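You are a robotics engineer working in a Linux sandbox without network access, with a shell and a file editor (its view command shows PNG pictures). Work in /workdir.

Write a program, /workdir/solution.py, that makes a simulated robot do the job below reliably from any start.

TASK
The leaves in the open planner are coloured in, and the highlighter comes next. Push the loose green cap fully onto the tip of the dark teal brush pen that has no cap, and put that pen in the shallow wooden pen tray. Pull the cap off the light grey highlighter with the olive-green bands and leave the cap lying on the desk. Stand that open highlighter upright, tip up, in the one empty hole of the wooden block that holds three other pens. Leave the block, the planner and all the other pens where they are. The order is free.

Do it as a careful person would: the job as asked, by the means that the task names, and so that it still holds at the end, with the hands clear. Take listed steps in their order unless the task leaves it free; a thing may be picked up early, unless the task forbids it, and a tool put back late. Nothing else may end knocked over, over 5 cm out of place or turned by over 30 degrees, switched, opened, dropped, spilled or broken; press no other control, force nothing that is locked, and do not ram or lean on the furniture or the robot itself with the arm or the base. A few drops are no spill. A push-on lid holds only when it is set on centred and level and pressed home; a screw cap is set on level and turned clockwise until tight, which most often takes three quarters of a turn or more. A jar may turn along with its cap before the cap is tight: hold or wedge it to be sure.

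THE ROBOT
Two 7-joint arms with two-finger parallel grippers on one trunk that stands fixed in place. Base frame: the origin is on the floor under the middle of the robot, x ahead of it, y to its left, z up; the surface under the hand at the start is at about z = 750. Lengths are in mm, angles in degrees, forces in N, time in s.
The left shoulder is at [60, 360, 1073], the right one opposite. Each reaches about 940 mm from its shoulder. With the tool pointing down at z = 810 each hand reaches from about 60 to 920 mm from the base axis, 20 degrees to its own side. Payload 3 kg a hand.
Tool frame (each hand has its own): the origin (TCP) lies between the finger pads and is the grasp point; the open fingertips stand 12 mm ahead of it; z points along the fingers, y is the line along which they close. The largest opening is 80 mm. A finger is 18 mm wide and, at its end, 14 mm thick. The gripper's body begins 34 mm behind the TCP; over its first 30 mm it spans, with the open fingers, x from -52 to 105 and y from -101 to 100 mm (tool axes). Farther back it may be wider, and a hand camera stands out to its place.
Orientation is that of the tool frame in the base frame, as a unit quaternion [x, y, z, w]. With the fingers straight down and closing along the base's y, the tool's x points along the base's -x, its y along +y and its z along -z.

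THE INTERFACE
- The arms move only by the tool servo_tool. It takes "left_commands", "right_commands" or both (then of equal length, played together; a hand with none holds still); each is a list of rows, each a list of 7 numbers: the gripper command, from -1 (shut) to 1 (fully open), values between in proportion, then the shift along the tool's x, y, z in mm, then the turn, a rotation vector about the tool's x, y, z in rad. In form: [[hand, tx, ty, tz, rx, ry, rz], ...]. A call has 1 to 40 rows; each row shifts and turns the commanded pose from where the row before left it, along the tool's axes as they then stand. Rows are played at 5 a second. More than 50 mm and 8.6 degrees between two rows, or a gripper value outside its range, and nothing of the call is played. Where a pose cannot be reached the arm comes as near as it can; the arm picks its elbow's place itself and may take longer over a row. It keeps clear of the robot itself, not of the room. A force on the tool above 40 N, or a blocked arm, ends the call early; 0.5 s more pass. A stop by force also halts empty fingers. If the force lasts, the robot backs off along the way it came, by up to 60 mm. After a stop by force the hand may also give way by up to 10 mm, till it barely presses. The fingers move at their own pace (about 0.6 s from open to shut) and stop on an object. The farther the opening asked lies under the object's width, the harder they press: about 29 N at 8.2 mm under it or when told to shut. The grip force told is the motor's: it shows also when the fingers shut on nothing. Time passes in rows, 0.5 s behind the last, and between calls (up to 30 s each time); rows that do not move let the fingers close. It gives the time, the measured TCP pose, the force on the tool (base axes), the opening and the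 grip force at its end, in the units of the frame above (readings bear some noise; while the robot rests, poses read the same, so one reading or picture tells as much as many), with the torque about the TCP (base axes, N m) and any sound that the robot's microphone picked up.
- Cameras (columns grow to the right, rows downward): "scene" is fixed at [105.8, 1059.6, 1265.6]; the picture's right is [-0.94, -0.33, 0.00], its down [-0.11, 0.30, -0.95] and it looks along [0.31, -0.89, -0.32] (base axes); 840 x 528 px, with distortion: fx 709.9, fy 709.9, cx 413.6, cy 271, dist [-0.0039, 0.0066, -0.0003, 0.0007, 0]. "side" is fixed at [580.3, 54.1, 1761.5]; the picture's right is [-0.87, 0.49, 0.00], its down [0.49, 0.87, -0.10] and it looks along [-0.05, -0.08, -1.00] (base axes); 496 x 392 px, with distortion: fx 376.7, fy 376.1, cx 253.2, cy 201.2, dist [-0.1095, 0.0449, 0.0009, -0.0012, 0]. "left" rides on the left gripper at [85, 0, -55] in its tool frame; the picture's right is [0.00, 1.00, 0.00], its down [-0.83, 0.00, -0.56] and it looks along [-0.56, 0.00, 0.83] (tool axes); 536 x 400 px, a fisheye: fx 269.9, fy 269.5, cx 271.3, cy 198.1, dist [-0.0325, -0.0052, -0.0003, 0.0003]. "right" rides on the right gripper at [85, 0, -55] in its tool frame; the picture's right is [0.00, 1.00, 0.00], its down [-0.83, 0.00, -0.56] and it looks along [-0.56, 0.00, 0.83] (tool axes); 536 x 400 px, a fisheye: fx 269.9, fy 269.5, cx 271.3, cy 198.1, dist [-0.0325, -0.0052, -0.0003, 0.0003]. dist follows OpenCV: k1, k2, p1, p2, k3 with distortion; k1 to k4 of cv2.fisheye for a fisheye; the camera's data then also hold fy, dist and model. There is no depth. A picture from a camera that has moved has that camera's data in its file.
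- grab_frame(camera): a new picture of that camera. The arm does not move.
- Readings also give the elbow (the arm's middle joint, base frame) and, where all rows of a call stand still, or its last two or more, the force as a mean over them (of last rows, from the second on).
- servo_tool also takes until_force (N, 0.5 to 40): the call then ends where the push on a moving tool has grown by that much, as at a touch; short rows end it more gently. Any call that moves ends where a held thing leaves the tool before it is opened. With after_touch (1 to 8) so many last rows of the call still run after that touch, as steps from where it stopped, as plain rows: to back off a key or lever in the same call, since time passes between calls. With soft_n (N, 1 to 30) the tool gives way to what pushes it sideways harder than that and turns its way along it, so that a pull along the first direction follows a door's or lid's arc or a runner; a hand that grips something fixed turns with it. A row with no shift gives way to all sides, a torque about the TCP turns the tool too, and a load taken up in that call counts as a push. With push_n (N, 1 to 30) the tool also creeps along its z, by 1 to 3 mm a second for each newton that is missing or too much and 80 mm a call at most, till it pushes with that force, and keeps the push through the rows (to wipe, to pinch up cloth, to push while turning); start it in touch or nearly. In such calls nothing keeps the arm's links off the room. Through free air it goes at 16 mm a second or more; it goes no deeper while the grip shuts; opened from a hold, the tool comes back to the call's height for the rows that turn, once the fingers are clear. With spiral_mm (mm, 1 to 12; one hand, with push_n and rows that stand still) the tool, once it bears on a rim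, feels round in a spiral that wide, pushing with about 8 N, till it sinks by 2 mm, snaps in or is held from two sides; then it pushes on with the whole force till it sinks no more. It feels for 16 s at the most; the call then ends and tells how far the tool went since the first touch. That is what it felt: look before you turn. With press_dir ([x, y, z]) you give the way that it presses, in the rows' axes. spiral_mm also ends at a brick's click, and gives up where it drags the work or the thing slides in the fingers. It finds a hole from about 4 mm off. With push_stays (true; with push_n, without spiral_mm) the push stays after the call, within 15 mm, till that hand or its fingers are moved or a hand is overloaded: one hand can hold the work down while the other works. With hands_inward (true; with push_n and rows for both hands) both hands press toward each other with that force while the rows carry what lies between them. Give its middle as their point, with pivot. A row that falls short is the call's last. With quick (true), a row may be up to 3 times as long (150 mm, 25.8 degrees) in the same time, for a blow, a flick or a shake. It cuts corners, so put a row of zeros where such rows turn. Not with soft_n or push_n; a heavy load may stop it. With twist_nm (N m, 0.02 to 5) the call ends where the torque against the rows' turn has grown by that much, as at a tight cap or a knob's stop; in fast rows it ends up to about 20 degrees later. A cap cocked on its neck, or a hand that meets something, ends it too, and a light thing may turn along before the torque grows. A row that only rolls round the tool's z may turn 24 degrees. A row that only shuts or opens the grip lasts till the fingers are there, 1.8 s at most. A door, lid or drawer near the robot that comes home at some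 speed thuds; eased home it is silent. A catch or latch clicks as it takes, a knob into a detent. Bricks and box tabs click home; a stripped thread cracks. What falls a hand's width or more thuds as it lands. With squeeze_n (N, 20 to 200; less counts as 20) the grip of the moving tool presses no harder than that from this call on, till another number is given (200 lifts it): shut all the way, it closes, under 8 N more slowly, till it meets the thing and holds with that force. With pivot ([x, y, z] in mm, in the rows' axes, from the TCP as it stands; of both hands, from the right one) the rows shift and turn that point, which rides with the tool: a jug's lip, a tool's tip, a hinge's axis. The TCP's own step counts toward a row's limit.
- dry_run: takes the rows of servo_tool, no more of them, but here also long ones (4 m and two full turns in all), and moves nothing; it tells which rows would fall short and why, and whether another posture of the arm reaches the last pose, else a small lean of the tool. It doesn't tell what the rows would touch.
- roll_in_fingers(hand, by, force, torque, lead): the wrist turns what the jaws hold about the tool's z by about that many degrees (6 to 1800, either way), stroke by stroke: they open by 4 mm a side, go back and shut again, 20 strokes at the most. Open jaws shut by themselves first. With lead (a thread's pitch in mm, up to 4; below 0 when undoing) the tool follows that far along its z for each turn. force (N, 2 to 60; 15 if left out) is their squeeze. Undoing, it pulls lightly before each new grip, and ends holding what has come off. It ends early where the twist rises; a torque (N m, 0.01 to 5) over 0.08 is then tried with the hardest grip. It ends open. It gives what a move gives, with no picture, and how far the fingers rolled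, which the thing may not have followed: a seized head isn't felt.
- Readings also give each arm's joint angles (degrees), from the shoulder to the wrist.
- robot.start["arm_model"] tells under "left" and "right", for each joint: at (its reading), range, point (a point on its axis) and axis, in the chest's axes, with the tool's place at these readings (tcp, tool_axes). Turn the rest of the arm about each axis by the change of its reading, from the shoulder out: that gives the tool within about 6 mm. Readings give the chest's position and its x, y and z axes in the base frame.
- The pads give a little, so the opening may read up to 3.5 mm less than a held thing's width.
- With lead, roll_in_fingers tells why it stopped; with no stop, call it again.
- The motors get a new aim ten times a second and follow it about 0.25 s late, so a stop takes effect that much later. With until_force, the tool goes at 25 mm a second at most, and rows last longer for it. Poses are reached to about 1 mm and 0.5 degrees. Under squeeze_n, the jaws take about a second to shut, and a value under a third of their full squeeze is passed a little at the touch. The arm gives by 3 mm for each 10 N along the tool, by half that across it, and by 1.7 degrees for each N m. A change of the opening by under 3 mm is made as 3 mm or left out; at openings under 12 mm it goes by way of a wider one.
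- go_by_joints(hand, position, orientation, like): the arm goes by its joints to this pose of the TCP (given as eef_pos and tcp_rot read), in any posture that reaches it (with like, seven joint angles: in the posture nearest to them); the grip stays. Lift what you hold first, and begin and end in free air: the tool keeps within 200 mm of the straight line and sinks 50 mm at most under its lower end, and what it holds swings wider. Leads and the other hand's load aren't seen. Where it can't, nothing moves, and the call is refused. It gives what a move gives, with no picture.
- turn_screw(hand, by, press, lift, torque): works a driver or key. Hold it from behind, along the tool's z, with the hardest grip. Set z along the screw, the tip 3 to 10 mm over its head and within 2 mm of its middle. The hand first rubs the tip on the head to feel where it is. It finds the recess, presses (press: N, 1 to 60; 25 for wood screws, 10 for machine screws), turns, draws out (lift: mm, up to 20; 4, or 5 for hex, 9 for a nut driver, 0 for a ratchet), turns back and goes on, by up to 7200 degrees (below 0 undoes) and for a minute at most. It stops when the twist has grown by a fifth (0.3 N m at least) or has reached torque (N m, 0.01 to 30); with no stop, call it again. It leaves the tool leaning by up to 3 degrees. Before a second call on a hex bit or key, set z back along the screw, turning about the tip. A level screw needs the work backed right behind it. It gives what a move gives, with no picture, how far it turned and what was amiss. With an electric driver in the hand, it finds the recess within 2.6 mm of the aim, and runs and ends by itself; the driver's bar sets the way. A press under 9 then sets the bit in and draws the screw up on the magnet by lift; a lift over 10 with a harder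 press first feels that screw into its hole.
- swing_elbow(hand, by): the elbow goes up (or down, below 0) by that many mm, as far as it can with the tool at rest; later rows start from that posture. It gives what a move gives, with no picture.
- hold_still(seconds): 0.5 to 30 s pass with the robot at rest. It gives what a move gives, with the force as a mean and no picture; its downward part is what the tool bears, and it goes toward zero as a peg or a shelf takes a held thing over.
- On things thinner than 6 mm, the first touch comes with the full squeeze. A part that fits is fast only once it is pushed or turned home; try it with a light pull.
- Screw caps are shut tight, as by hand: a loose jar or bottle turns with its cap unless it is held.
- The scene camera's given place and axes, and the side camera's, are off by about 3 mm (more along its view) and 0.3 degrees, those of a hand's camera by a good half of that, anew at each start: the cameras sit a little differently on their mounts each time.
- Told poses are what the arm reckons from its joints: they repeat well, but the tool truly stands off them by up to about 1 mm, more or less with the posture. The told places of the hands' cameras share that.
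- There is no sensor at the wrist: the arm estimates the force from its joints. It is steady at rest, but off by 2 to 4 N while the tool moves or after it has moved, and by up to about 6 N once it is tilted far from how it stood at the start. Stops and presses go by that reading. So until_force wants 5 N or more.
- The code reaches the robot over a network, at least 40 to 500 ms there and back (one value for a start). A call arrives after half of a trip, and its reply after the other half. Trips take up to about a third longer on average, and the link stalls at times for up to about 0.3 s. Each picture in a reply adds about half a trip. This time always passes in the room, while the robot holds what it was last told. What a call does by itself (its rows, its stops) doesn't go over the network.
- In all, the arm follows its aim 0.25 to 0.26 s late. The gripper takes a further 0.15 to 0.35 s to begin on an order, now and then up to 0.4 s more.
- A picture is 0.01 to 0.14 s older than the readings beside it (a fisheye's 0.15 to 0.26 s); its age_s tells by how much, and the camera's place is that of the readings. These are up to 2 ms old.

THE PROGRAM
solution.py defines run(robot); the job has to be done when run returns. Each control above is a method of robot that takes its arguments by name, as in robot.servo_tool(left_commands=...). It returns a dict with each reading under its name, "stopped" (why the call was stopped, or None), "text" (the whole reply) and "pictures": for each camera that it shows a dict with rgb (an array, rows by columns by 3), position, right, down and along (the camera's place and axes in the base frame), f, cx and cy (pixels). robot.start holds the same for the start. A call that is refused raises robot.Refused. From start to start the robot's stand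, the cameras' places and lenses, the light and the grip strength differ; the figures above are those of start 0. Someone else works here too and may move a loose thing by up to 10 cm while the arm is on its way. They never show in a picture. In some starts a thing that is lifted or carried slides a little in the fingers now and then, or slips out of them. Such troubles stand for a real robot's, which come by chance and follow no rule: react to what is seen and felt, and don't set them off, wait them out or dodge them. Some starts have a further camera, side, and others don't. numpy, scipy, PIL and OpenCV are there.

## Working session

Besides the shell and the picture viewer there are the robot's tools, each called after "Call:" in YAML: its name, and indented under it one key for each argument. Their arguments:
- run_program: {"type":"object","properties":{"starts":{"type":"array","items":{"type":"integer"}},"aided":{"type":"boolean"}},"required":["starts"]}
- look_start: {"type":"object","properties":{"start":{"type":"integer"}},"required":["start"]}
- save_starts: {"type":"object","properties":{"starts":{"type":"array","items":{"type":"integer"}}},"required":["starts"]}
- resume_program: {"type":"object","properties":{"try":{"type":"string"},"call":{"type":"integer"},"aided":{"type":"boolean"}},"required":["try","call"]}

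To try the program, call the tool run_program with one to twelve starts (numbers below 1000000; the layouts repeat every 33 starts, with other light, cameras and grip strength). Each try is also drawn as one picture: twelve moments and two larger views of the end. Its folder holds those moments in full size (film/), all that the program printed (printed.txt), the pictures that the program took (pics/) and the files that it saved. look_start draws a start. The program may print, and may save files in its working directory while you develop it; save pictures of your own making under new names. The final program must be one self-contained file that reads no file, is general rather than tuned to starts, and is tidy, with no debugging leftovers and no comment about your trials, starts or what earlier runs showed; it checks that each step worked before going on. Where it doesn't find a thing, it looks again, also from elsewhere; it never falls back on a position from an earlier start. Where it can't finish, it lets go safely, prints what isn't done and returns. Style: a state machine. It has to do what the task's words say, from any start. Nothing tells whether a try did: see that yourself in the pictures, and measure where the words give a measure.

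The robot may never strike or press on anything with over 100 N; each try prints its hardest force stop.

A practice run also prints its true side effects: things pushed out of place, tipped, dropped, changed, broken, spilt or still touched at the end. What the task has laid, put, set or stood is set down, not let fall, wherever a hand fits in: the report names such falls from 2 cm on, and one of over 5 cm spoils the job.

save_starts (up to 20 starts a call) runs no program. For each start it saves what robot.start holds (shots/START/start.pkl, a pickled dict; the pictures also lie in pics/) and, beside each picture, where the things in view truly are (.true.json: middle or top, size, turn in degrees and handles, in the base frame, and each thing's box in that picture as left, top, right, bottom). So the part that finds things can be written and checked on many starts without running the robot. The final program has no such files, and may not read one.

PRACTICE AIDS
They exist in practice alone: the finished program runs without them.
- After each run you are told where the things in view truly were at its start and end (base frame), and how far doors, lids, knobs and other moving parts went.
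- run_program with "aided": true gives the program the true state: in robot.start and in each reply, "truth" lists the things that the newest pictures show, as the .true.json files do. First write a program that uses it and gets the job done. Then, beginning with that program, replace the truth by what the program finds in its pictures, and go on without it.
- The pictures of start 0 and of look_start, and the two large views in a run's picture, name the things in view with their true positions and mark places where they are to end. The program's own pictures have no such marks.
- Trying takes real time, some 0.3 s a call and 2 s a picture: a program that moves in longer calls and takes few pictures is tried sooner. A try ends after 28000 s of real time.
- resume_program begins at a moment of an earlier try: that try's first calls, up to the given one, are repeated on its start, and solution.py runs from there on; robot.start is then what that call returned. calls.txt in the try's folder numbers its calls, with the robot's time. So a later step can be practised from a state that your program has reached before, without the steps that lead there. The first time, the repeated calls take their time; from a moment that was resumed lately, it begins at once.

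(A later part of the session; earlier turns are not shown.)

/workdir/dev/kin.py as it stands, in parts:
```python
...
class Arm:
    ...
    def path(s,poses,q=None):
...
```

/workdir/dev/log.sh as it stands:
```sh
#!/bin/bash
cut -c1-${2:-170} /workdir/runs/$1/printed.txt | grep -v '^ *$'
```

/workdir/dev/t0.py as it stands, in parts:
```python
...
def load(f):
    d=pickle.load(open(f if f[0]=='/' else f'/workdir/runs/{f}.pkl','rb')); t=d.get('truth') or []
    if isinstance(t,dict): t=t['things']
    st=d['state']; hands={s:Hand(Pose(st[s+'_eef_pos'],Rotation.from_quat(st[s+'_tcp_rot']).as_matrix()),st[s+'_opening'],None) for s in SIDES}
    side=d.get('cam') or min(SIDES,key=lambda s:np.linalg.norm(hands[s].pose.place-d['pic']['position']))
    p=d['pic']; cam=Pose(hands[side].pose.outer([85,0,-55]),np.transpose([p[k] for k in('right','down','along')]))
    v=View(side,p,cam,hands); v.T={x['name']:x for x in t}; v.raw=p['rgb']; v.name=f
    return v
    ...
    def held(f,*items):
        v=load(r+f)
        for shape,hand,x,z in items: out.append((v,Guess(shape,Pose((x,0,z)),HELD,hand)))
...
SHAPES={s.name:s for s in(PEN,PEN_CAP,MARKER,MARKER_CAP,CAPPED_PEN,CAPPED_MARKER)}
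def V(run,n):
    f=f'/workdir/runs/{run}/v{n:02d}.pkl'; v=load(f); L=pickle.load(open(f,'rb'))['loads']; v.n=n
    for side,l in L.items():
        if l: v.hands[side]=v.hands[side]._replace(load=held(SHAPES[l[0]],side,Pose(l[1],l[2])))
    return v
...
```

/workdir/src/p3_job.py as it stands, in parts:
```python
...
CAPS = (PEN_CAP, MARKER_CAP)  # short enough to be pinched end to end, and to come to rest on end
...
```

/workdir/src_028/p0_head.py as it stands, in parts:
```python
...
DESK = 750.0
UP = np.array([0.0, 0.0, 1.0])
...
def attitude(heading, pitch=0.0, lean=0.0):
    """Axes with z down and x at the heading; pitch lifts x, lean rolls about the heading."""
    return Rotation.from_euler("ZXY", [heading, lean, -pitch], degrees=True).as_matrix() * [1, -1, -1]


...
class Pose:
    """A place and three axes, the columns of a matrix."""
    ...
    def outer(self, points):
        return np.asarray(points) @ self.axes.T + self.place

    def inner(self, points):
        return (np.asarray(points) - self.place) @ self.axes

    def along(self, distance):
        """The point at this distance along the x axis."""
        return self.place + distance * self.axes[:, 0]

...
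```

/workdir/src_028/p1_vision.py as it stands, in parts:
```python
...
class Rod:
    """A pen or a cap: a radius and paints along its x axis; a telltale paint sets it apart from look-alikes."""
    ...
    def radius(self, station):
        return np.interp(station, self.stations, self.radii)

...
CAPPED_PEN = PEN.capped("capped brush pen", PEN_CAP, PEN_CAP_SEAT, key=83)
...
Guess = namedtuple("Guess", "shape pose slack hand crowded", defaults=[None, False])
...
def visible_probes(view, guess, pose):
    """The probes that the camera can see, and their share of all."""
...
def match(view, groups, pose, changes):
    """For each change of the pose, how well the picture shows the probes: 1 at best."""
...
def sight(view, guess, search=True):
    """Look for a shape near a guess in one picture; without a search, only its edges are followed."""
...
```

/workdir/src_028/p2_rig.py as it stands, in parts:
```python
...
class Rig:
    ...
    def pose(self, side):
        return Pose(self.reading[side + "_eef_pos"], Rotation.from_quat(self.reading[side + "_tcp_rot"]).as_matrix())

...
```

View /workdir/view/a.png

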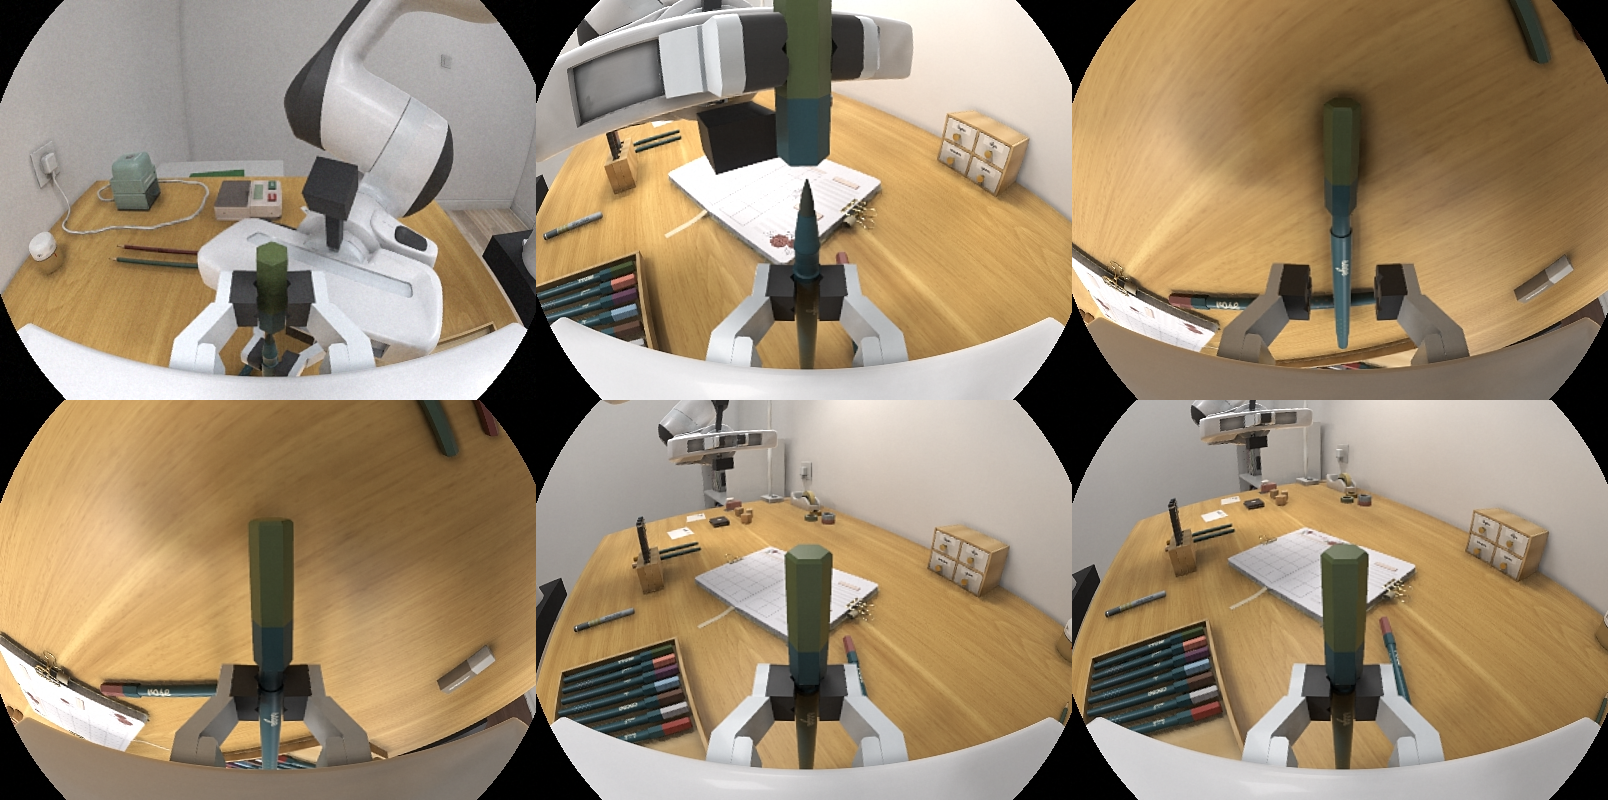

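```bash
cd /workdir; dev/log.sh 029_start1 140 | awk '/DROPPED/{n++} n>=4' | grep -v "look-alike\|RECOVER\|jaws.* 13 \|pen tray  \|fuse\|spot\|SURVEY\|nowhere" | grep -v "sca[nC] " | sed 's/Trouble while trying to lay the brush pen in the tray/TR/' | sed -n 9,75p;  python3 - <<'E'
import pickle,cv2,numpy as np,glob
prev=None
for f in sorted(glob.glob('runs/029_start1/v*.pkl'),key=lambda f:int(f.split('/v')[1][:-4])):
    d=pickle.load(open(f,'rb')); T={t['name']:t for t in d['truth']}
    if 'pen tray' in T:
        c=T['pen tray'].get('centre')
        if c!=prev: print(f,round(d['state']['time_s']),c)
        prev=c
E
```

```text
664.0 c266 FETCH capped brush pen right
    see  v124r capped brush pen  0.53/1.0 [ 421.1 -229.9  765.4] az179 el4 o0.9 err[ 1.1 -1.9 -0.6]
TR: the capped brush pen is not where it was
763.2 c301 FETCH capped brush pen right
    see  v145r capped brush pen  0.77/1.0 [ 418.4 -229.9  766.5] az179 el1 o0.9 err[-1.6 -1.9  0.5]
    GRASP [19.0, 0.0, 0.0, 0.0, 0.0, 10.1, 1.0]
    see  v146r capped brush pen  0.79/1.0 [ 420.2 -227.9  764.7] az179 el4 o0.9 err[ 0.2  0.1 -1.3]
    see  v147r capped brush pen  0.78/1.0 [ 420.6 -227.5  763.9] az179 el4 o0.9 err[ 0.6  0.5 -2.1]
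    802.7 c311 touch right True at [ 402.1 -227.5  768.1] off [ 0.7 -0.2  6. ]
    804.9 c312 jaws right 0 9.5 28.3
    see  v148r capped brush pen* 0.86/0.5 [-20.5   1.2   1.9] az-0 el3 o0.8 err[-0.1  0.6 -7.4]
806.9 c314 STOW
    see  v150r capped brush pen* 0.86/0.6 [-20.4   1.1   0.4] az-0 el4 o0.8 err[-0.2  1.1 -6. ]
    820.1 c320 touch right True at [ 436.5 -276.1  772.1] off [ 1.1 -0.4 15.4]
    823.4 c322 jaws right 23 22.6 0.0
    see  v151r capped brush pen  0.53/1.0 [ 455.1 -277.4  770.2] az-163 el-6 o0.9 err[ 0.1  0.6 -1.8]
TR: the capped brush pen is not where it was
861.6 c343 FETCH capped brush pen right
    see  v164r capped brush pen  0.40/1.0 [ 458.3 -278.   778.2] az-163 el-0 o0.8 err[3.3 0.  6.2]
    GRASP [-26.7, 0.0, 0.0, 0.0, 0.0, 10.0, 5.1]
    see  v165r capped brush pen  0.91/0.8 [ 455.2 -277.3  772.7] az-162 el-5 o0.9 err[0.2 0.7 0.7]
    see  v166r capped brush pen  0.89/0.8 [ 455.4 -276.9  771.1] az-162 el-6 o0.8 err[ 0.4  1.1 -0.9]
    903.4 c353 touch right False at [ 480.8 -269.3  770.8] off [-0.1 -0.5 -0.2]
    905.3 c354 jaws right 0 9.0 29.5
    see  v167r capped brush pen* 0.83/0.3 [24.2 -0.6 -9. ] az-1 el-11 o0.8 err[1.8 1.1 1.3]
907.2 c356 STOW
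    see  v169r capped brush pen* 0.75/0.5 [25.8  0.6  1.7] az1 el3 o0.7 err[ 5.8 16.6  7.4]
    see  v169r capped brush pen* 0.55/0.1 [-8.  -1.2  2. ] az-2 el-20 o0.9 err[38.8 20.6 13.4]
    see  v169r capped brush pen* 0.75/0.5 [26.2  0.7  0.8] az1 el6 o0.8 err[ 5.2 16.6  8.3]
    see  v169r capped brush pen* 0.72/0.6 [27.9  1.   2.8] az-0 el19 o0.7 err[ 3.8 16.7  6. ]
    920.7 c362 touch right True at [ 474.5 -273.6  770.1] off [-0.2 -0.1 20.8]
    924.0 c364 jaws right 22 21.9 0.1
    see  v170r capped brush pen  0.53/1.0 [ 466.5 -274.3  778.3] az-168 el-11 o0.8 err[19.5 32.7  5.3]
TR: the capped brush pen is not where it was
944.5 c379 FETCH capped brush pen right
    see  v179r capped brush pen  0.71/1.0 [ 446.2 -308.9  771.7] az-136 el-6 o0.9 err[-0.8 -1.9 -1.3]
    GRASP [-44.5, 0.0, 0.0, 0.0, 0.0, 9.9, 5.5]
    see  v180r capped brush pen  0.82/0.7 [ 445.9 -307.2  770. ] az-136 el-6 o0.9 err[-1.1 -0.2 -3. ]
    see  v181r capped brush pen  0.80/0.7 [ 445.9 -307.   771.1] az-136 el-5 o0.9 err[-1.1 -0.  -1.9]
    981.1 c389 touch right False at [ 477.3 -275.7  772. ] off [-0.5  0.1  0.1]
    983.0 c390 jaws right 0 9.5 29.3
    see  v182r capped brush pen* 0.91/0.3 [41.5  0.9 -6.7] az0 el-3 o0.9 err[0.9 2.1 0. ]
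985.0 c392 STOW
    see  v184r capped brush pen* 0.91/0.3 [41.4  0.9 -6.8] az0 el-3 o0.9 err[ 1.5  1.8 -0. ]
    996.8 c397 MOVE ERR right [ 514.8 -270.5  769.1] [0.1 0.7 5.2] 0.5 [-32.2, 29.9, 34.6, 139.9, -51.3, 19.2, 19.4]
    998.5 c398 touch right True at [ 515.  -269.7  772.9] off [ 0.2  0.8 25.8]
    1001.7 c400 jaws right 23 22.6 0.2
    see  v185r capped brush pen  0.55/1.0 [ 472.8 -291.6  790.7] az-151 el-6 o0.8 err[-3.2 -1.6 16.7]
TR: the capped brush pen is not where it was
1039.4 c421 FETCH capped brush pen right
    see  v198r capped brush pen  0.50/1.0 [ 477.6 -290.3  770.9] az-151 el1 o0.9 err[ 1.6 -0.3 -3.1]
    GRASP [-62.3, 0.0, 0.0, 0.0, 0.0, 9.1, 5.9]
    see  v199r capped brush pen  0.93/0.6 [ 479.2 -287.7  772.6] az-151 el-3 o0.9 err[ 3.2  2.3 -1.4]
    see  v200r capped brush pen  0.91/0.6 [ 479.  -287.9  773.2] az-152 el-5 o0.9 err[ 3.   2.1 -0.8]
    1081.9 c431 touch right False at [ 534.  -258.3  776.6] off [ 0.2 -0.   0.3]
    1083.8 c432 jaws right 0 9.5 28.8
    see  v201r capped brush pen* 0.90/0.4 [63.7  1.  -1.6] az0 el-1 o0.8 err[ 0.9  1.7 -2.2]
1085.8 c434 STOW
    see  v203r capped brush pen* 0.91/0.4 [64.7  1.  -2.2] az0 el-1 o0.9 err[ 0.3  1.  -1.6]
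    1096.9 c439 MOVE ERR right [ 535.  -261.9  772. ] [0.3 0.7 3.8] 0.4 [-38.7, 35.9, 43.1, 134.5, -55.8, 28.4, 22.1]
    1098.3 c440 touch right True at [ 535.3 -261.   776. ] off [ 0.3  0.9 26. ]
    1101.4 c442 jaws right 22 22.6 0.1
    see  v204r capped brush pen  0.53/1.0 [ 473.  -293.8  784.7] az-151 el-3 o0.8 err[-4.  -0.8  9.7]
TR: the capped brush pen is not where it was
1122.0 c457 FETCH capped brush pen right
    see  v213r capped brush pen  0.76/1.0 [ 430.2 -138.7  772.1] az17 el8 o0.9 err[-46.8 154.3  -2.9]
    GRASP [34.0, 0.0, 0.0, 0.0, 0.0, 10.1, 0.0]
runs/029_start1/v18.pkl 138 [450.0, -200.0, 758.0]
runs/029_start1/v22.pkl 174 None
runs/029_start1/v23.pkl 196 [450.0, -200.0, 758.0]
runs/029_start1/v24.pkl 207 None
runs/029_start1/v40.pkl 271 [450.0, -200.0, 758.0]
runs/029_start1/v45.pkl 320 None
runs/029_start1/v57.pkl 374 [450.0, -200.0, 758.0]
runs/029_start1/v63.pkl 424 None
runs/029_start1/v103.pkl 581 [450.0, -200.0, 758.0]
runs/029_start1/v104.pkl 596 None
runs/029_start1/v124.pkl 685 [450.0, -200.0, 758.0]
runs/029_start1/v125.pkl 700 None
runs/029_start1/v145.pkl 783 [450.0, -200.0, 758.0]
runs/029_start1/v152.pkl 833 None
runs/029_start1/v164.pkl 881 [450.0, -200.0, 758.0]
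runs/029_start1/v171.pkl 933 None
runs/029_start1/v179.pkl 963 [450.0, -200.0, 758.0]
runs/029_start1/v182.pkl 985 [462.0, -241.0, 758.0]
runs/029_start1/v183.pkl 989 None
runs/029_start1/v184.pkl 994 [462.0, -241.0, 758.0]
runs/029_start1/v188.pkl 1015 None
runs/029_start1/v198.pkl 1060 [462.0, -241.0, 758.0]
runs/029_start1/v205.pkl 1111 None
runs/029_start1/v227.pkl 1274 [462.0, -241.0, 758.0]
runs/029_start1/v229.pkl 1277 None
```

```bash
cd /workdir; python3 - <<'E'
import pickle,cv2,numpy as np,glob
ims=[]
for n in (145,149,151,168,169,170):
    d=pickle.load(open('runs/029_start1/v%02d.pkl'%n,'rb'))
    ims.append(np.asarray(d['pic']['rgb']))
im=np.vstack([np.hstack(ims[:3]),np.hstack(ims[3:])])
cv2.imwrite('view/a.png',im[...,::-1])
E
```

```text
(no output)
```

View /workdir/view/a.png

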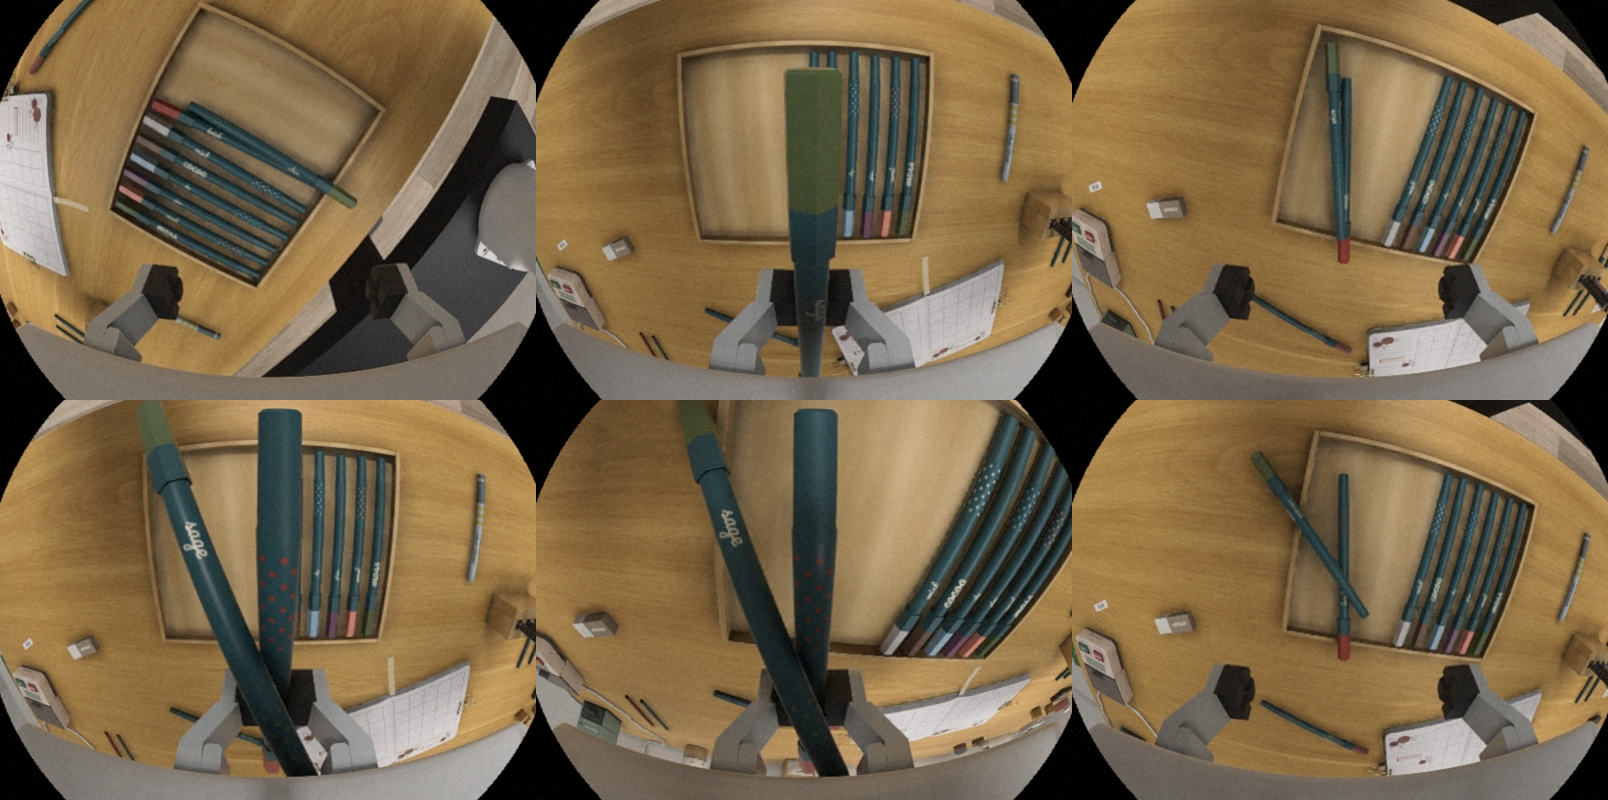

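```bash
cd /workdir; cat > dev/nov.py <<'E'
exec(open('/workdir/dev/t0.py').read())
import re
def keyscore(s):
    g,_=visible_probes(s.view,s.guess,s.pose); g=[p for p in g if p.paint==s.guess.shape.key[1] and p.weight>0]
    return match(s.view,g,s.pose,np.zeros((1,6)))[0] if g else np.nan
for run in sys.argv[1:]:
    first=[V(run,n) for n in (1,2,3,4)]; seen=set()
    for l in open(f'/workdir/runs/{run}/printed.txt'):
        m=re.match(r'    sca([nC]) v(\d+). (capped brush pen) +([\d.]+)/([\d.]+) \[(.*?)\] az(\S+) el(\S+).*err\[(.*)\]',l)
        if not m or float(m[4])<0.76: continue
        p=np.array(m[6].split(),float); e=np.linalg.norm(np.array(m[9].split(),float)[:2]); k=(m[1],*np.round(p[:2]/12),round(float(m[7])/20))
        if k in seen: continue
        seen.add(k)
        g=Guess(CAPPED_PEN,Pose(p,attitude(float(m[7]),float(m[8]))),Rod.slack,crowded=m[1]=='C')
        s=sight(V(run,int(m[2])),g,False); b=[x for x in (sight(v,g) for v in first) if x.share>0.5]
        print(run[4:],m[1],'v'+m[2],'TRUE ' if e<15 else 'false',p.round(),m[7],'now %.2f k%.2f |'%(s.score,keyscore(s)),' '.join('%.2f k%.2f'%(x.score,keyscore(x)) for x in b))
E
(python3 dev/nov.py 029_start1 | head -34 > /tmp/n1 &  python3 dev/nov.py 029_start9 029_start11 029_start2 > /tmp/n2; wait); cat /tmp/n1 /tmp/n2
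```

```text
start1 n v23 false [443. -96. 766.] 1 now 0.80 k0.74 | 0.61 k0.69 0.68 k0.66
start1 n v23 false [ 445. -196.  764.] -0 now 0.77 k0.15 | 0.54 k0.00 0.56 k0.00
start1 n v26 false [560. 332. 760.] 180 now 0.79 k0.00 | 0.70 k0.00 0.36 k0.00 0.87 knan
start1 n v30 false [560. 282. 759.] -179 now 0.76 k0.00 | 0.69 k0.00 0.30 k0.00 0.90 knan
start1 C v33 false [ 441. -103.  770.] 1 now 0.79 k0.42 | 0.63 k0.61 0.82 k0.67
start1 C v33 false [ 441. -203.  770.] -1 now 0.78 k0.50 | 0.74 k0.00 0.76 k0.00
start1 C v34 false [ 456. -139.  771.] 37 now 0.87 k0.55 | 0.69 k0.61 0.55 k0.43
start1 C v35 TRUE  [ 609. -246.  763.] 151 now 0.93 k0.97 | 0.13 k0.00 0.16 k0.00 0.09 k0.00
start1 C v35 false [ 446. -197.  768.] 0 now 0.75 k0.27 | 0.73 k0.00 0.77 k0.00
start1 C v49 TRUE  [ 481. -198.  778.] 165 now 0.78 k0.62 | 0.60 k0.11 0.44 k0.02
start1 C v50 TRUE  [ 487. -205.  768.] 179 now 0.89 k0.97 | 0.56 k0.10 0.56 k0.00
start1 C v50 false [440. -94. 769.] -1 now 0.84 k0.69 | 0.64 k0.58 0.86 k0.77
start1 C v51 false [560. 332. 762.] 180 now 0.78 k0.00 | 0.70 k0.00 0.36 k0.00 0.86 knan
start1 C v52 TRUE  [ 490. -208.  766.] -179 now 0.94 k0.98 | 0.57 k0.09 0.55 k0.00
start1 C v57 false [452. -99. 768.] 1 now 0.82 k0.73 | 0.65 k0.63 0.86 k0.79
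start1 n v68 false [ 718. -265.  754.] 64 now 0.77 k0.00 | 0.32 k0.00 0.56 k0.00 0.41 k0.00 0.67 k0.00
start1 C v71 false [ 456. -133.  771.] 32 now 0.74 k0.61 | 0.68 k0.61 0.53 k0.46
start1 C v72 TRUE  [ 419. -228.  767.] 179 now 0.90 k0.76 | 0.66 k0.03 0.69 k0.00
start1 n v77 false [559. 332. 760.] -180 now 0.79 k0.00 | 0.70 k0.00 0.36 k0.00 0.87 knan
start1 C v75 TRUE  [ 419. -217.  776.] -171 now 0.79 k0.63 | 0.67 k0.03 0.70 k0.00
start1 C v85 false [ 457. -130.  772.] 29 now 0.82 k0.53 | 0.68 k0.58 0.50 k0.49
start1 C v85 false [ 466. -155.  772.] 49 now 0.77 k0.41 | 0.70 k0.53 0.49 k0.39
start1 C v94 false [ 714. -266.  759.] 65 now 0.76 k0.00 | 0.42 k0.00 0.63 k0.00 0.61 k0.01 0.76 k0.00
start1 C v127 false [ 466. -154.  772.] 52 now 0.76 k0.38 | 0.69 k0.47 0.49 k0.38
start1 n v145 TRUE  [ 418. -230.  766.] 179 now 0.76 k0.83 | 0.22 k0.07 0.00 k0.00
start1 C v161 TRUE  [ 455. -278.  767.] -163 now 0.91 k0.81 | 0.09 k0.00
start1 n v170 TRUE  [ 446. -306.  773.] -136 now 0.78 k0.71 | 0.09 k0.00
start1 n v172 TRUE  [ 450. -310.  763.] -139 now 0.82 k0.51 | 0.10 k0.00
start1 C v194 false [ 432. -142.  765.] 17 now 0.84 k0.62 | 0.54 k0.00 0.49 k0.01
start1 C v194 false [ 449. -165.  761.] 42 now 0.77 k0.58 | 0.71 k0.49 0.50 k0.33
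start1 C v195 TRUE  [ 473. -290.  771.] -152 now 0.90 k0.72 | 0.11 k0.00
start1 C v198 TRUE  [ 478. -290.  770.] -151 now 0.92 k0.85 | 0.11 k0.00
start1 C v198 false [ 435. -157.  766.] 23 now 0.88 k0.74 | 0.65 k0.00 0.51 k0.03
start1 n v206 false [ 429. -141.  761.] 16 now 0.82 k0.92 | 0.50 k0.00 0.27 k0.00
start9 n v25 false [492. -48. 762.] -1 now 0.82 k0.74 | 0.40 k0.54 0.78 k0.70 0.27 k0.54
start9 n v39 TRUE  [ 669. -369.  753.] -81 now 0.95 k0.90 | 0.05 knan 0.05 k0.00 0.04 k0.00
start9 n v40 TRUE  [ 665. -369.  754.] -81 now 0.95 k0.87 | 0.05 knan 0.05 k0.00 0.03 k0.00
start9 n v44 TRUE  [ 632. -302.  752.] -107 now 0.93 k0.87 | 0.08 knan 0.06 k0.00 0.06 k0.00
start9 n v50 TRUE  [ 508. -222.  757.] -165 now 0.91 k0.99 | 0.18 k0.00 0.05 k0.00
start11 n v19 TRUE  [ 718. -260.  761.] 4 now 0.90 k0.71 | 0.10 k0.00 0.09 k0.00 0.12 k0.00 0.09 k0.00
start11 n v25 false [438. -47. 768.] -1 now 0.79 k0.64 | 0.49 k0.59 0.70 k0.76
start11 C v33 TRUE  [ 492. -162.  770.] -180 now 0.85 k0.85 | 0.47 k0.15 0.53 k0.04
start11 C v34 false [ 476. -138.  777.] -14 now 0.76 k0.28 | 0.56 k0.00 0.39 k0.00
start11 C v35 TRUE  [ 494. -158.  768.] 178 now 0.89 k0.90 | 0.53 k0.10 0.54 k0.00
start11 C v35 false [442. -50. 769.] 1 now 0.52 k0.24 | 0.56 k0.54 0.87 k0.82
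start11 C v40 TRUE  [ 499. -157.  767.] 179 now 0.92 k0.91 | 0.51 k0.06 0.51 k0.00
start11 C v40 false [452. -47. 768.] 1 now 0.79 k0.57 | 0.55 k0.53 0.87 k0.83
start11 n v46 TRUE  [ 456. -224.  764.] -167 now 0.84 k1.00 | 0.20 k0.00 -0.00 k0.00
start11 n v46 false [438. -48. 764.] -1 now 0.77 k0.40 | 0.48 k0.59 0.70 k0.77
start2 n v22 TRUE  [ 710. -294.  767.] -37 now 0.89 k0.63 | 0.11 k0.00 0.09 k0.00 0.09 k0.00 0.09 k0.00
start2 n v28 TRUE  [ 695. -339.  743.] -38 now 0.88 k0.28 | 0.07 k0.00 0.05 k0.00
start2 n v30 false [438. -48. 766.] -1 now 0.82 k0.63 | 0.41 k0.57 0.70 k0.56
start2 n v30 false [ 431. -148.  748.] 179 now 0.78 k0.04 | 0.57 k0.02 0.77 k0.02
start2 n v31 false [561. 380. 755.] -180 now 0.81 k0.00 | 0.73 k0.00 0.85 knan
start2 n v32 TRUE  [ 689. -336.  755.] -35 now 0.76 k0.11 | 0.04 k0.00 0.05 k0.00
start2 n v36 TRUE  [ 687. -329.  758.] -41 now 0.76 k0.15 | 0.04 k0.00 0.05 k0.00
start2 n v53 TRUE  [ 620. -222.  746.] -80 now 0.78 k0.15 | 0.04 k0.00 0.03 k0.00 0.07 knan 0.04 k0.00
start2 n v63 TRUE  [ 618. -221.  750.] -80 now 0.76 k0.11 | 0.04 k0.00 0.04 k0.00 0.08 knan 0.04 k0.00
start2 n v64 false [ 620. -200.  767.] -81 now 0.77 k0.13 | 0.04 k0.00 0.05 k0.00 0.08 knan 0.05 k0.00
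start2 n v65 TRUE  [ 618. -222.  752.] -80 now 0.81 k0.19 | 0.04 k0.00 0.04 k0.00 0.08 knan 0.04 k0.00
start2 C v84 false [442. -50. 768.] 0 now 0.84 k0.69 | 0.56 k0.53 0.87 k0.72
start2 n v94 false [ 714. -217.  753.] 64 now 0.78 k0.00 | 0.64 knan 0.72 k0.00 0.53 k0.00 0.70 k0.00
start2 n v103 TRUE  [ 851. -368.  750.] -130 now 0.76 k0.31 | 0.14 k0.24
start2 n v126 false [438. -48. 766.] -1 now 0.80 k0.61 | 0.42 k0.57 0.75 k0.66
start2 n v131 false [ 627. -196.  772.] -80 now 0.79 k0.20 | 0.05 k0.00 0.06 k0.00 0.07 knan 0.05 k0.00
start2 n v141 TRUE  [ 626. -225.  749.] 100 now 0.73 k0.15 | 0.05 k0.00 0.02 k0.00 0.06 k0.00 0.05 k0.00
start2 n v142 false [572. 380. 759.] -0 now 0.81 k0.37 | 0.56 knan 0.64 k0.15
start2 n v165 false [562. 330. 754.] -180 now 0.78 k0.00 | 0.74 k0.00 0.31 k0.04 0.90 knan
start2 n v209 false [451. -49. 763.] 2 now 0.39 k0.36 | 0.41 k0.57 0.70 k0.56
```

```bash
cd /workdir; cat > dev/ad.py <<'E'
exec(open('/workdir/dev/t0.py').read())
import re
R={}
for d in sorted(glob.glob('/workdir/runs/02[3-9]_start*')):
    run=d.split('/')[-1]; L=open(d+'/printed.txt').read().splitlines()
    for i,l in enumerate(L):
        if 'GRASP' not in l or i+3>=len(L): continue
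        m=re.match(r'    see  v(\d+). (.*?) +([\d.]+)/([\d.]+) \[(.*?)\] az(\S+) el(\S+).*err\[(.*)\]',L[i+2])
        if not m or m[2] not in SHAPES: continue
        sh=SHAPES[m[2]]; pose=Pose(np.array(m[5].split(),float),attitude(float(m[6]),float(m[7]))); truth=pose.place-np.array(m[8].split(),float)
        f=f'{d}/v{int(m[1]):02d}.pkl'
        if not os.path.exists(f): continue
        st=pickle.load(open(f,'rb')); s=st['cam']; eye=Pose(st['state'][s+'_eef_pos'],Rotation.from_quat(st['state'][s+'_tcp_rot']).as_matrix()).outer([85,0,-55])
        up=max(DESK+sh.radius(0)-pose.place[2],0)
        if up<1 or sh in CAPS: continue
        rays=[pose.place-eye,pose.along(np.clip(pose.inner(eye)[0],sh.rear,sh.front))-eye,UP]
        R.setdefault(m[2],[]).append([up]+[(pose.place+r*up/r[2]-truth)@pose.axes[:,0] for r in rays])
for k,v in R.items(): print(k,len(v)); print(np.array(v).round(1).T)
E
python3 dev/ad.py; grep -h -A3 GRASP runs/02[78]*/printed.txt | grep -B1 touch | grep -v '^--' | paste - - | sed -E 's/ +/ /g' | awk '{n=$3; print $3,$4,$NF}' | sort | awk '{k=$1" "$2; a[k]=a[k]" "$3} END{for(k in a) print k,a[k]}'
```

```text
brush pen 5
[[ 2.9  1.1  4.9  4.8  3. ]
 [ 2.8  2.5  3.8  5.2  0.9]
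 [-0.1  1.3 -1.1  0.8 -2. ]
 [-1.2  0.9 -2.8 -0.9 -3.1]]
highlighter 1
[[ 2.3]
 [-1.1]
 [-2.9]
 [-3.7]]
capped brush pen 10
[[ 6.6  6.   7.5  5.1  4.4  6.6  6.5  7.   4.8  2.4]
 [20.6 19.5 14.  19.9 19.6 19.  19.8 18.7 19.1  0.3]
 [13.2 12.4  6.2 13.8 14.2 11.2 12.1 10.5 13.3 -2.2]
 [11.1 10.1  4.2 11.4 12.2  8.4  9.1  7.5 11.1 -2.8]]
highlighter 0.91/1.0  6.5] 6.5] 7.5]
highlighter 0.85/1.0  4.9] 6.1]
brush pen  10.5] 2.7] 3.1] 5.7] 6.1] 6.4] 6.4] 6.5] 6.5] 7.5] 8.4] 8.5] 8.6] 9.3] ] ]
highlighter 0.90/1.0  6.2] 7.1]
highlighter 0.87/1.0  6.7] ]
highlighter 0.89/1.0  5.4] 7.2] 7.4]
green cap  10.1] 10.4] 10.4] 10.5] 11.4] 11.8] 6.4] 7.1] 7.3] 7.4] 7.6] 8.6] 8.9] 9.3] 9.3] ] ] ]
highlighter's cap  6.7] ]
highlighter 0.88/1.0  5.5] 5.6] 7.3]
```

```bash
cd /workdir; sed -i 's/^import re/import re\nCAPPED_PEN.telltale="green"/' dev/nov.py; (python3 dev/nov.py 029_start1 | head -28 > /tmp/n1 &  python3 dev/nov.py 029_start9 029_start11 029_start2 > /tmp/n2; wait); cat /tmp/n1 /tmp/n2 | python3 -c "
import sys,re
for l in sys.stdin:
    a,b=l.split('|'); now=float(re.search(r'now (\S+)',a)[1]); be=[float(x) for x in re.findall(r'(-?[\d.]+) k',b)]
    print(a.split('[')[0],'%.2f'%now,'novel %.2f'%(now-max(be)))
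" | sort -k4,4 -k5,5 | paste - - - | column -t
cat > /tmp/h.py <<'E'
exec(open('/workdir/dev/t0.py').read())
import re
for d in sorted(glob.glob('/workdir/runs/027_start*')):
    run=d.split('/')[-1]; out=[]
    for l in open(d+'/printed.txt'):
        m=re.match(r'    see  v(\d+). capped brush pen(\*?) +([\d.]+)/([\d.]+) \[(.*?)\] az(\S+) el(\S+)',l)
        if not m or float(m[3])<0.6: continue
        v=V(run,int(m[1])); pose=Pose(np.array(m[5].split(),float),attitude(float(m[6]),float(m[7])))
        if m[2]: pose=Pose(pose.place,Rotation.from_euler('ZY',[float(m[6]),-float(m[7])],degrees=True).as_matrix())
        g=held(CAPPED_PEN,'right',pose) if m[2] else Guess(CAPPED_PEN,pose,Rod.slack)
        r=[]
        for t in (None,'green'):
            CAPPED_PEN.telltale=t; r.append(sight(v,g).score)
        out.append('%s%.2f>%.2f'%(m[2],*r))
    print(run,*out)
E
python3 /tmp/h.py
```

```text
027_start52 *0.90>0.89 *0.91>0.92 0.90>0.90
027_start53 *0.90>0.89 *0.94>0.95 0.91>0.91
027_start54 *0.96>0.97 *0.76>0.73 *0.76>0.74 *0.77>0.74 0.93>0.92
027_start55 *0.84>0.85 *0.94>0.95 0.90>0.90
027_start56 *0.97>0.98 *0.83>0.80 0.81>0.82
027_start57 *0.91>0.90 *0.94>0.95 0.90>0.90
027_start58 *0.94>0.94 *0.92>0.93 0.91>0.91
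027_start59 *0.93>0.93 *0.93>0.94 0.89>0.89
027_start60 *0.93>0.93 *0.94>0.95 0.88>0.88
027_start61 *0.89>0.88 *0.93>0.94 0.85>0.85
027_start62 *0.91>0.90 *0.95>0.95 0.83>0.90
027_start63 *0.93>0.93 *0.91>0.93 0.90>0.90bash: column: command not found
```

```bash
cd /workdir; cat /tmp/n1 /tmp/n2 | python3 -c "
import sys,re
for l in sys.stdin:
    a,b=l.split('|'); now=float(re.search(r'now (\S+)',a)[1]); be=[float(x) for x in re.findall(r'(-?[\d.]+) k',b)]
    print(a.split('[')[0].replace('start',''),'%.2f'%now,'nov %.2f'%(now-max(be)))
" | sort -k4,4 -k5,5 | paste - - - -
```

```text
2 n v141 TRUE   0.66 nov 0.60	2 n v63 TRUE   0.67 nov 0.63	2 n v32 TRUE   0.68 nov 0.63	2 n v36 TRUE   0.68 nov 0.63
2 n v103 TRUE   0.69 nov 0.53	2 n v53 TRUE   0.69 nov 0.61	2 n v65 TRUE   0.73 nov 0.69	1 n v170 TRUE   0.75 nov 0.66
1 C v49 TRUE   0.76 nov 0.22	1 C v75 TRUE   0.77 nov 0.15	1 n v145 TRUE   0.78 nov 0.47	1 n v172 TRUE   0.78 nov 0.68
2 n v28 TRUE   0.84 nov 0.77	11 C v33 TRUE   0.85 nov 0.37	11 n v46 TRUE   0.85 nov 0.65	2 n v22 TRUE   0.85 nov 0.74
11 C v35 TRUE   0.87 nov 0.39	11 n v19 TRUE   0.87 nov 0.76	1 C v50 TRUE   0.88 nov 0.36	1 C v72 TRUE   0.88 nov 0.27
1 C v161 TRUE   0.89 nov 0.80	11 C v40 TRUE   0.91 nov 0.45	9 n v50 TRUE   0.91 nov 0.73	9 n v44 TRUE   0.92 nov 0.83
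1 C v35 TRUE   0.93 nov 0.78	1 C v52 TRUE   0.93 nov 0.41	9 n v39 TRUE   0.94 nov 0.89	9 n v40 TRUE   0.94 nov 0.88
2 n v209 false  0.37 nov -0.31	11 C v35 false  0.48 nov -0.39	1 C v94 false  0.66 nov 0.00	1 n v23 false  0.66 nov 0.17
1 n v30 false  0.66 nov -0.25	1 C v35 false  0.67 nov 0.00	1 n v68 false  0.67 nov 0.10	2 n v165 false  0.67 nov -0.24
1 C v51 false  0.68 nov -0.19	2 n v30 false  0.68 nov 0.01	2 n v94 false  0.68 nov 0.01	1 n v26 false  0.69 nov -0.19
1 n v77 false  0.69 nov -0.19	2 n v64 false  0.69 nov 0.64	1 C v127 false  0.70 nov 0.03	11 C v34 false  0.70 nov 0.22
1 C v85 false  0.71 nov 0.04	2 n v131 false  0.71 nov 0.63	2 n v31 false  0.71 nov -0.15	1 C v71 false  0.72 nov 0.05
11 n v46 false  0.72 nov 0.02	1 C v33 false  0.75 nov -0.05	1 C v33 false  0.75 nov 0.09	2 n v142 false  0.75 nov 0.16
11 C v40 false  0.77 nov -0.10	11 n v25 false  0.77 nov 0.07	1 C v85 false  0.78 nov 0.09	1 n v23 false  0.78 nov 0.11
2 n v126 false  0.78 nov 0.11	2 n v30 false  0.79 nov 0.12	1 C v57 false  0.81 nov -0.05	9 n v25 false  0.81 nov 0.02
1 C v34 false  0.82 nov 0.14	2 C v84 false  0.82 nov -0.03	1 C v50 false  0.83 nov -0.03	
```

```bash
cd /workdir; for d in runs/027_start5[2-9] runs/027_start6* runs/029_start9 runs/029_start10 runs/029_start2; do echo -n "$(basename $d): "; awk '/PRESS/{n=1} /STOW/{exit} n&&/touch left|heard/' $d/printed.txt | sed -E 's/.*touch left (True|False) at \[ *[0-9.]+ +-?[0-9.]+ +([0-9.]+) *\].*/\1 \2/; s/ *heard: //' | tr '\n' ' '; grep "fuse brush pen" $d/printed.txt | sed -E 's/.*pen \[ *(-?[0-9.]+).*/\1/' | tr '\n' ' '; echo; done
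```

```text
027_start52: True 949.3 snap True 948. -33.2 -33.1 -35.1 -35.2 
027_start53: True 949.6 snap True 948. -33.1 -33.3 -35.1 -35. 
027_start54: True 949.2 snap True 947.9 -33. -33.3 -33.2 -35.5 -35.9 -36.9 -37.1 
027_start55: True 949. snap True 948. -32.8 -33.3 -35.2 -35.1 
027_start56: True 948.9 snap True 947.7 -33.4 -32.9 -35.3 -35.4 
027_start57: True 949.3 snap True 948. -33.2 -33.8 -34.5 -34.4 
027_start58: True 949. snap True 948.2 -32.6 -32.8 -34.6 -34.3 
027_start59: True 949. snap True 947.9 -33.5 -34.2 -33.5 -33.6 
027_start60: True 949.2 snap True 948. -33.8 -34. -38. -38.2 
027_start61: True 948.9 snap True 947.6 -33.3 -33.8 -35.8 -35.7 
027_start62: True 949.1 snap True 947.9 -33.5 -34. -35.3 -35.2 
027_start63: True 949.8 snap True 948.7 -33.3 -34. -33.4 -33.5 
029_start9: True 949.5 snap True 948.3 -33. -36.9 -38.5 -36.6 -36.7 
029_start10: True 949.2 snap True 947.8 -32.8 -34.1 -26.1 -31.7 -32.1 -34.5 -34.3 
029_start2: True 954. True 954.2 True 953.8 -33.1 -37.8 -39.5 -41.7 -41.8 
```

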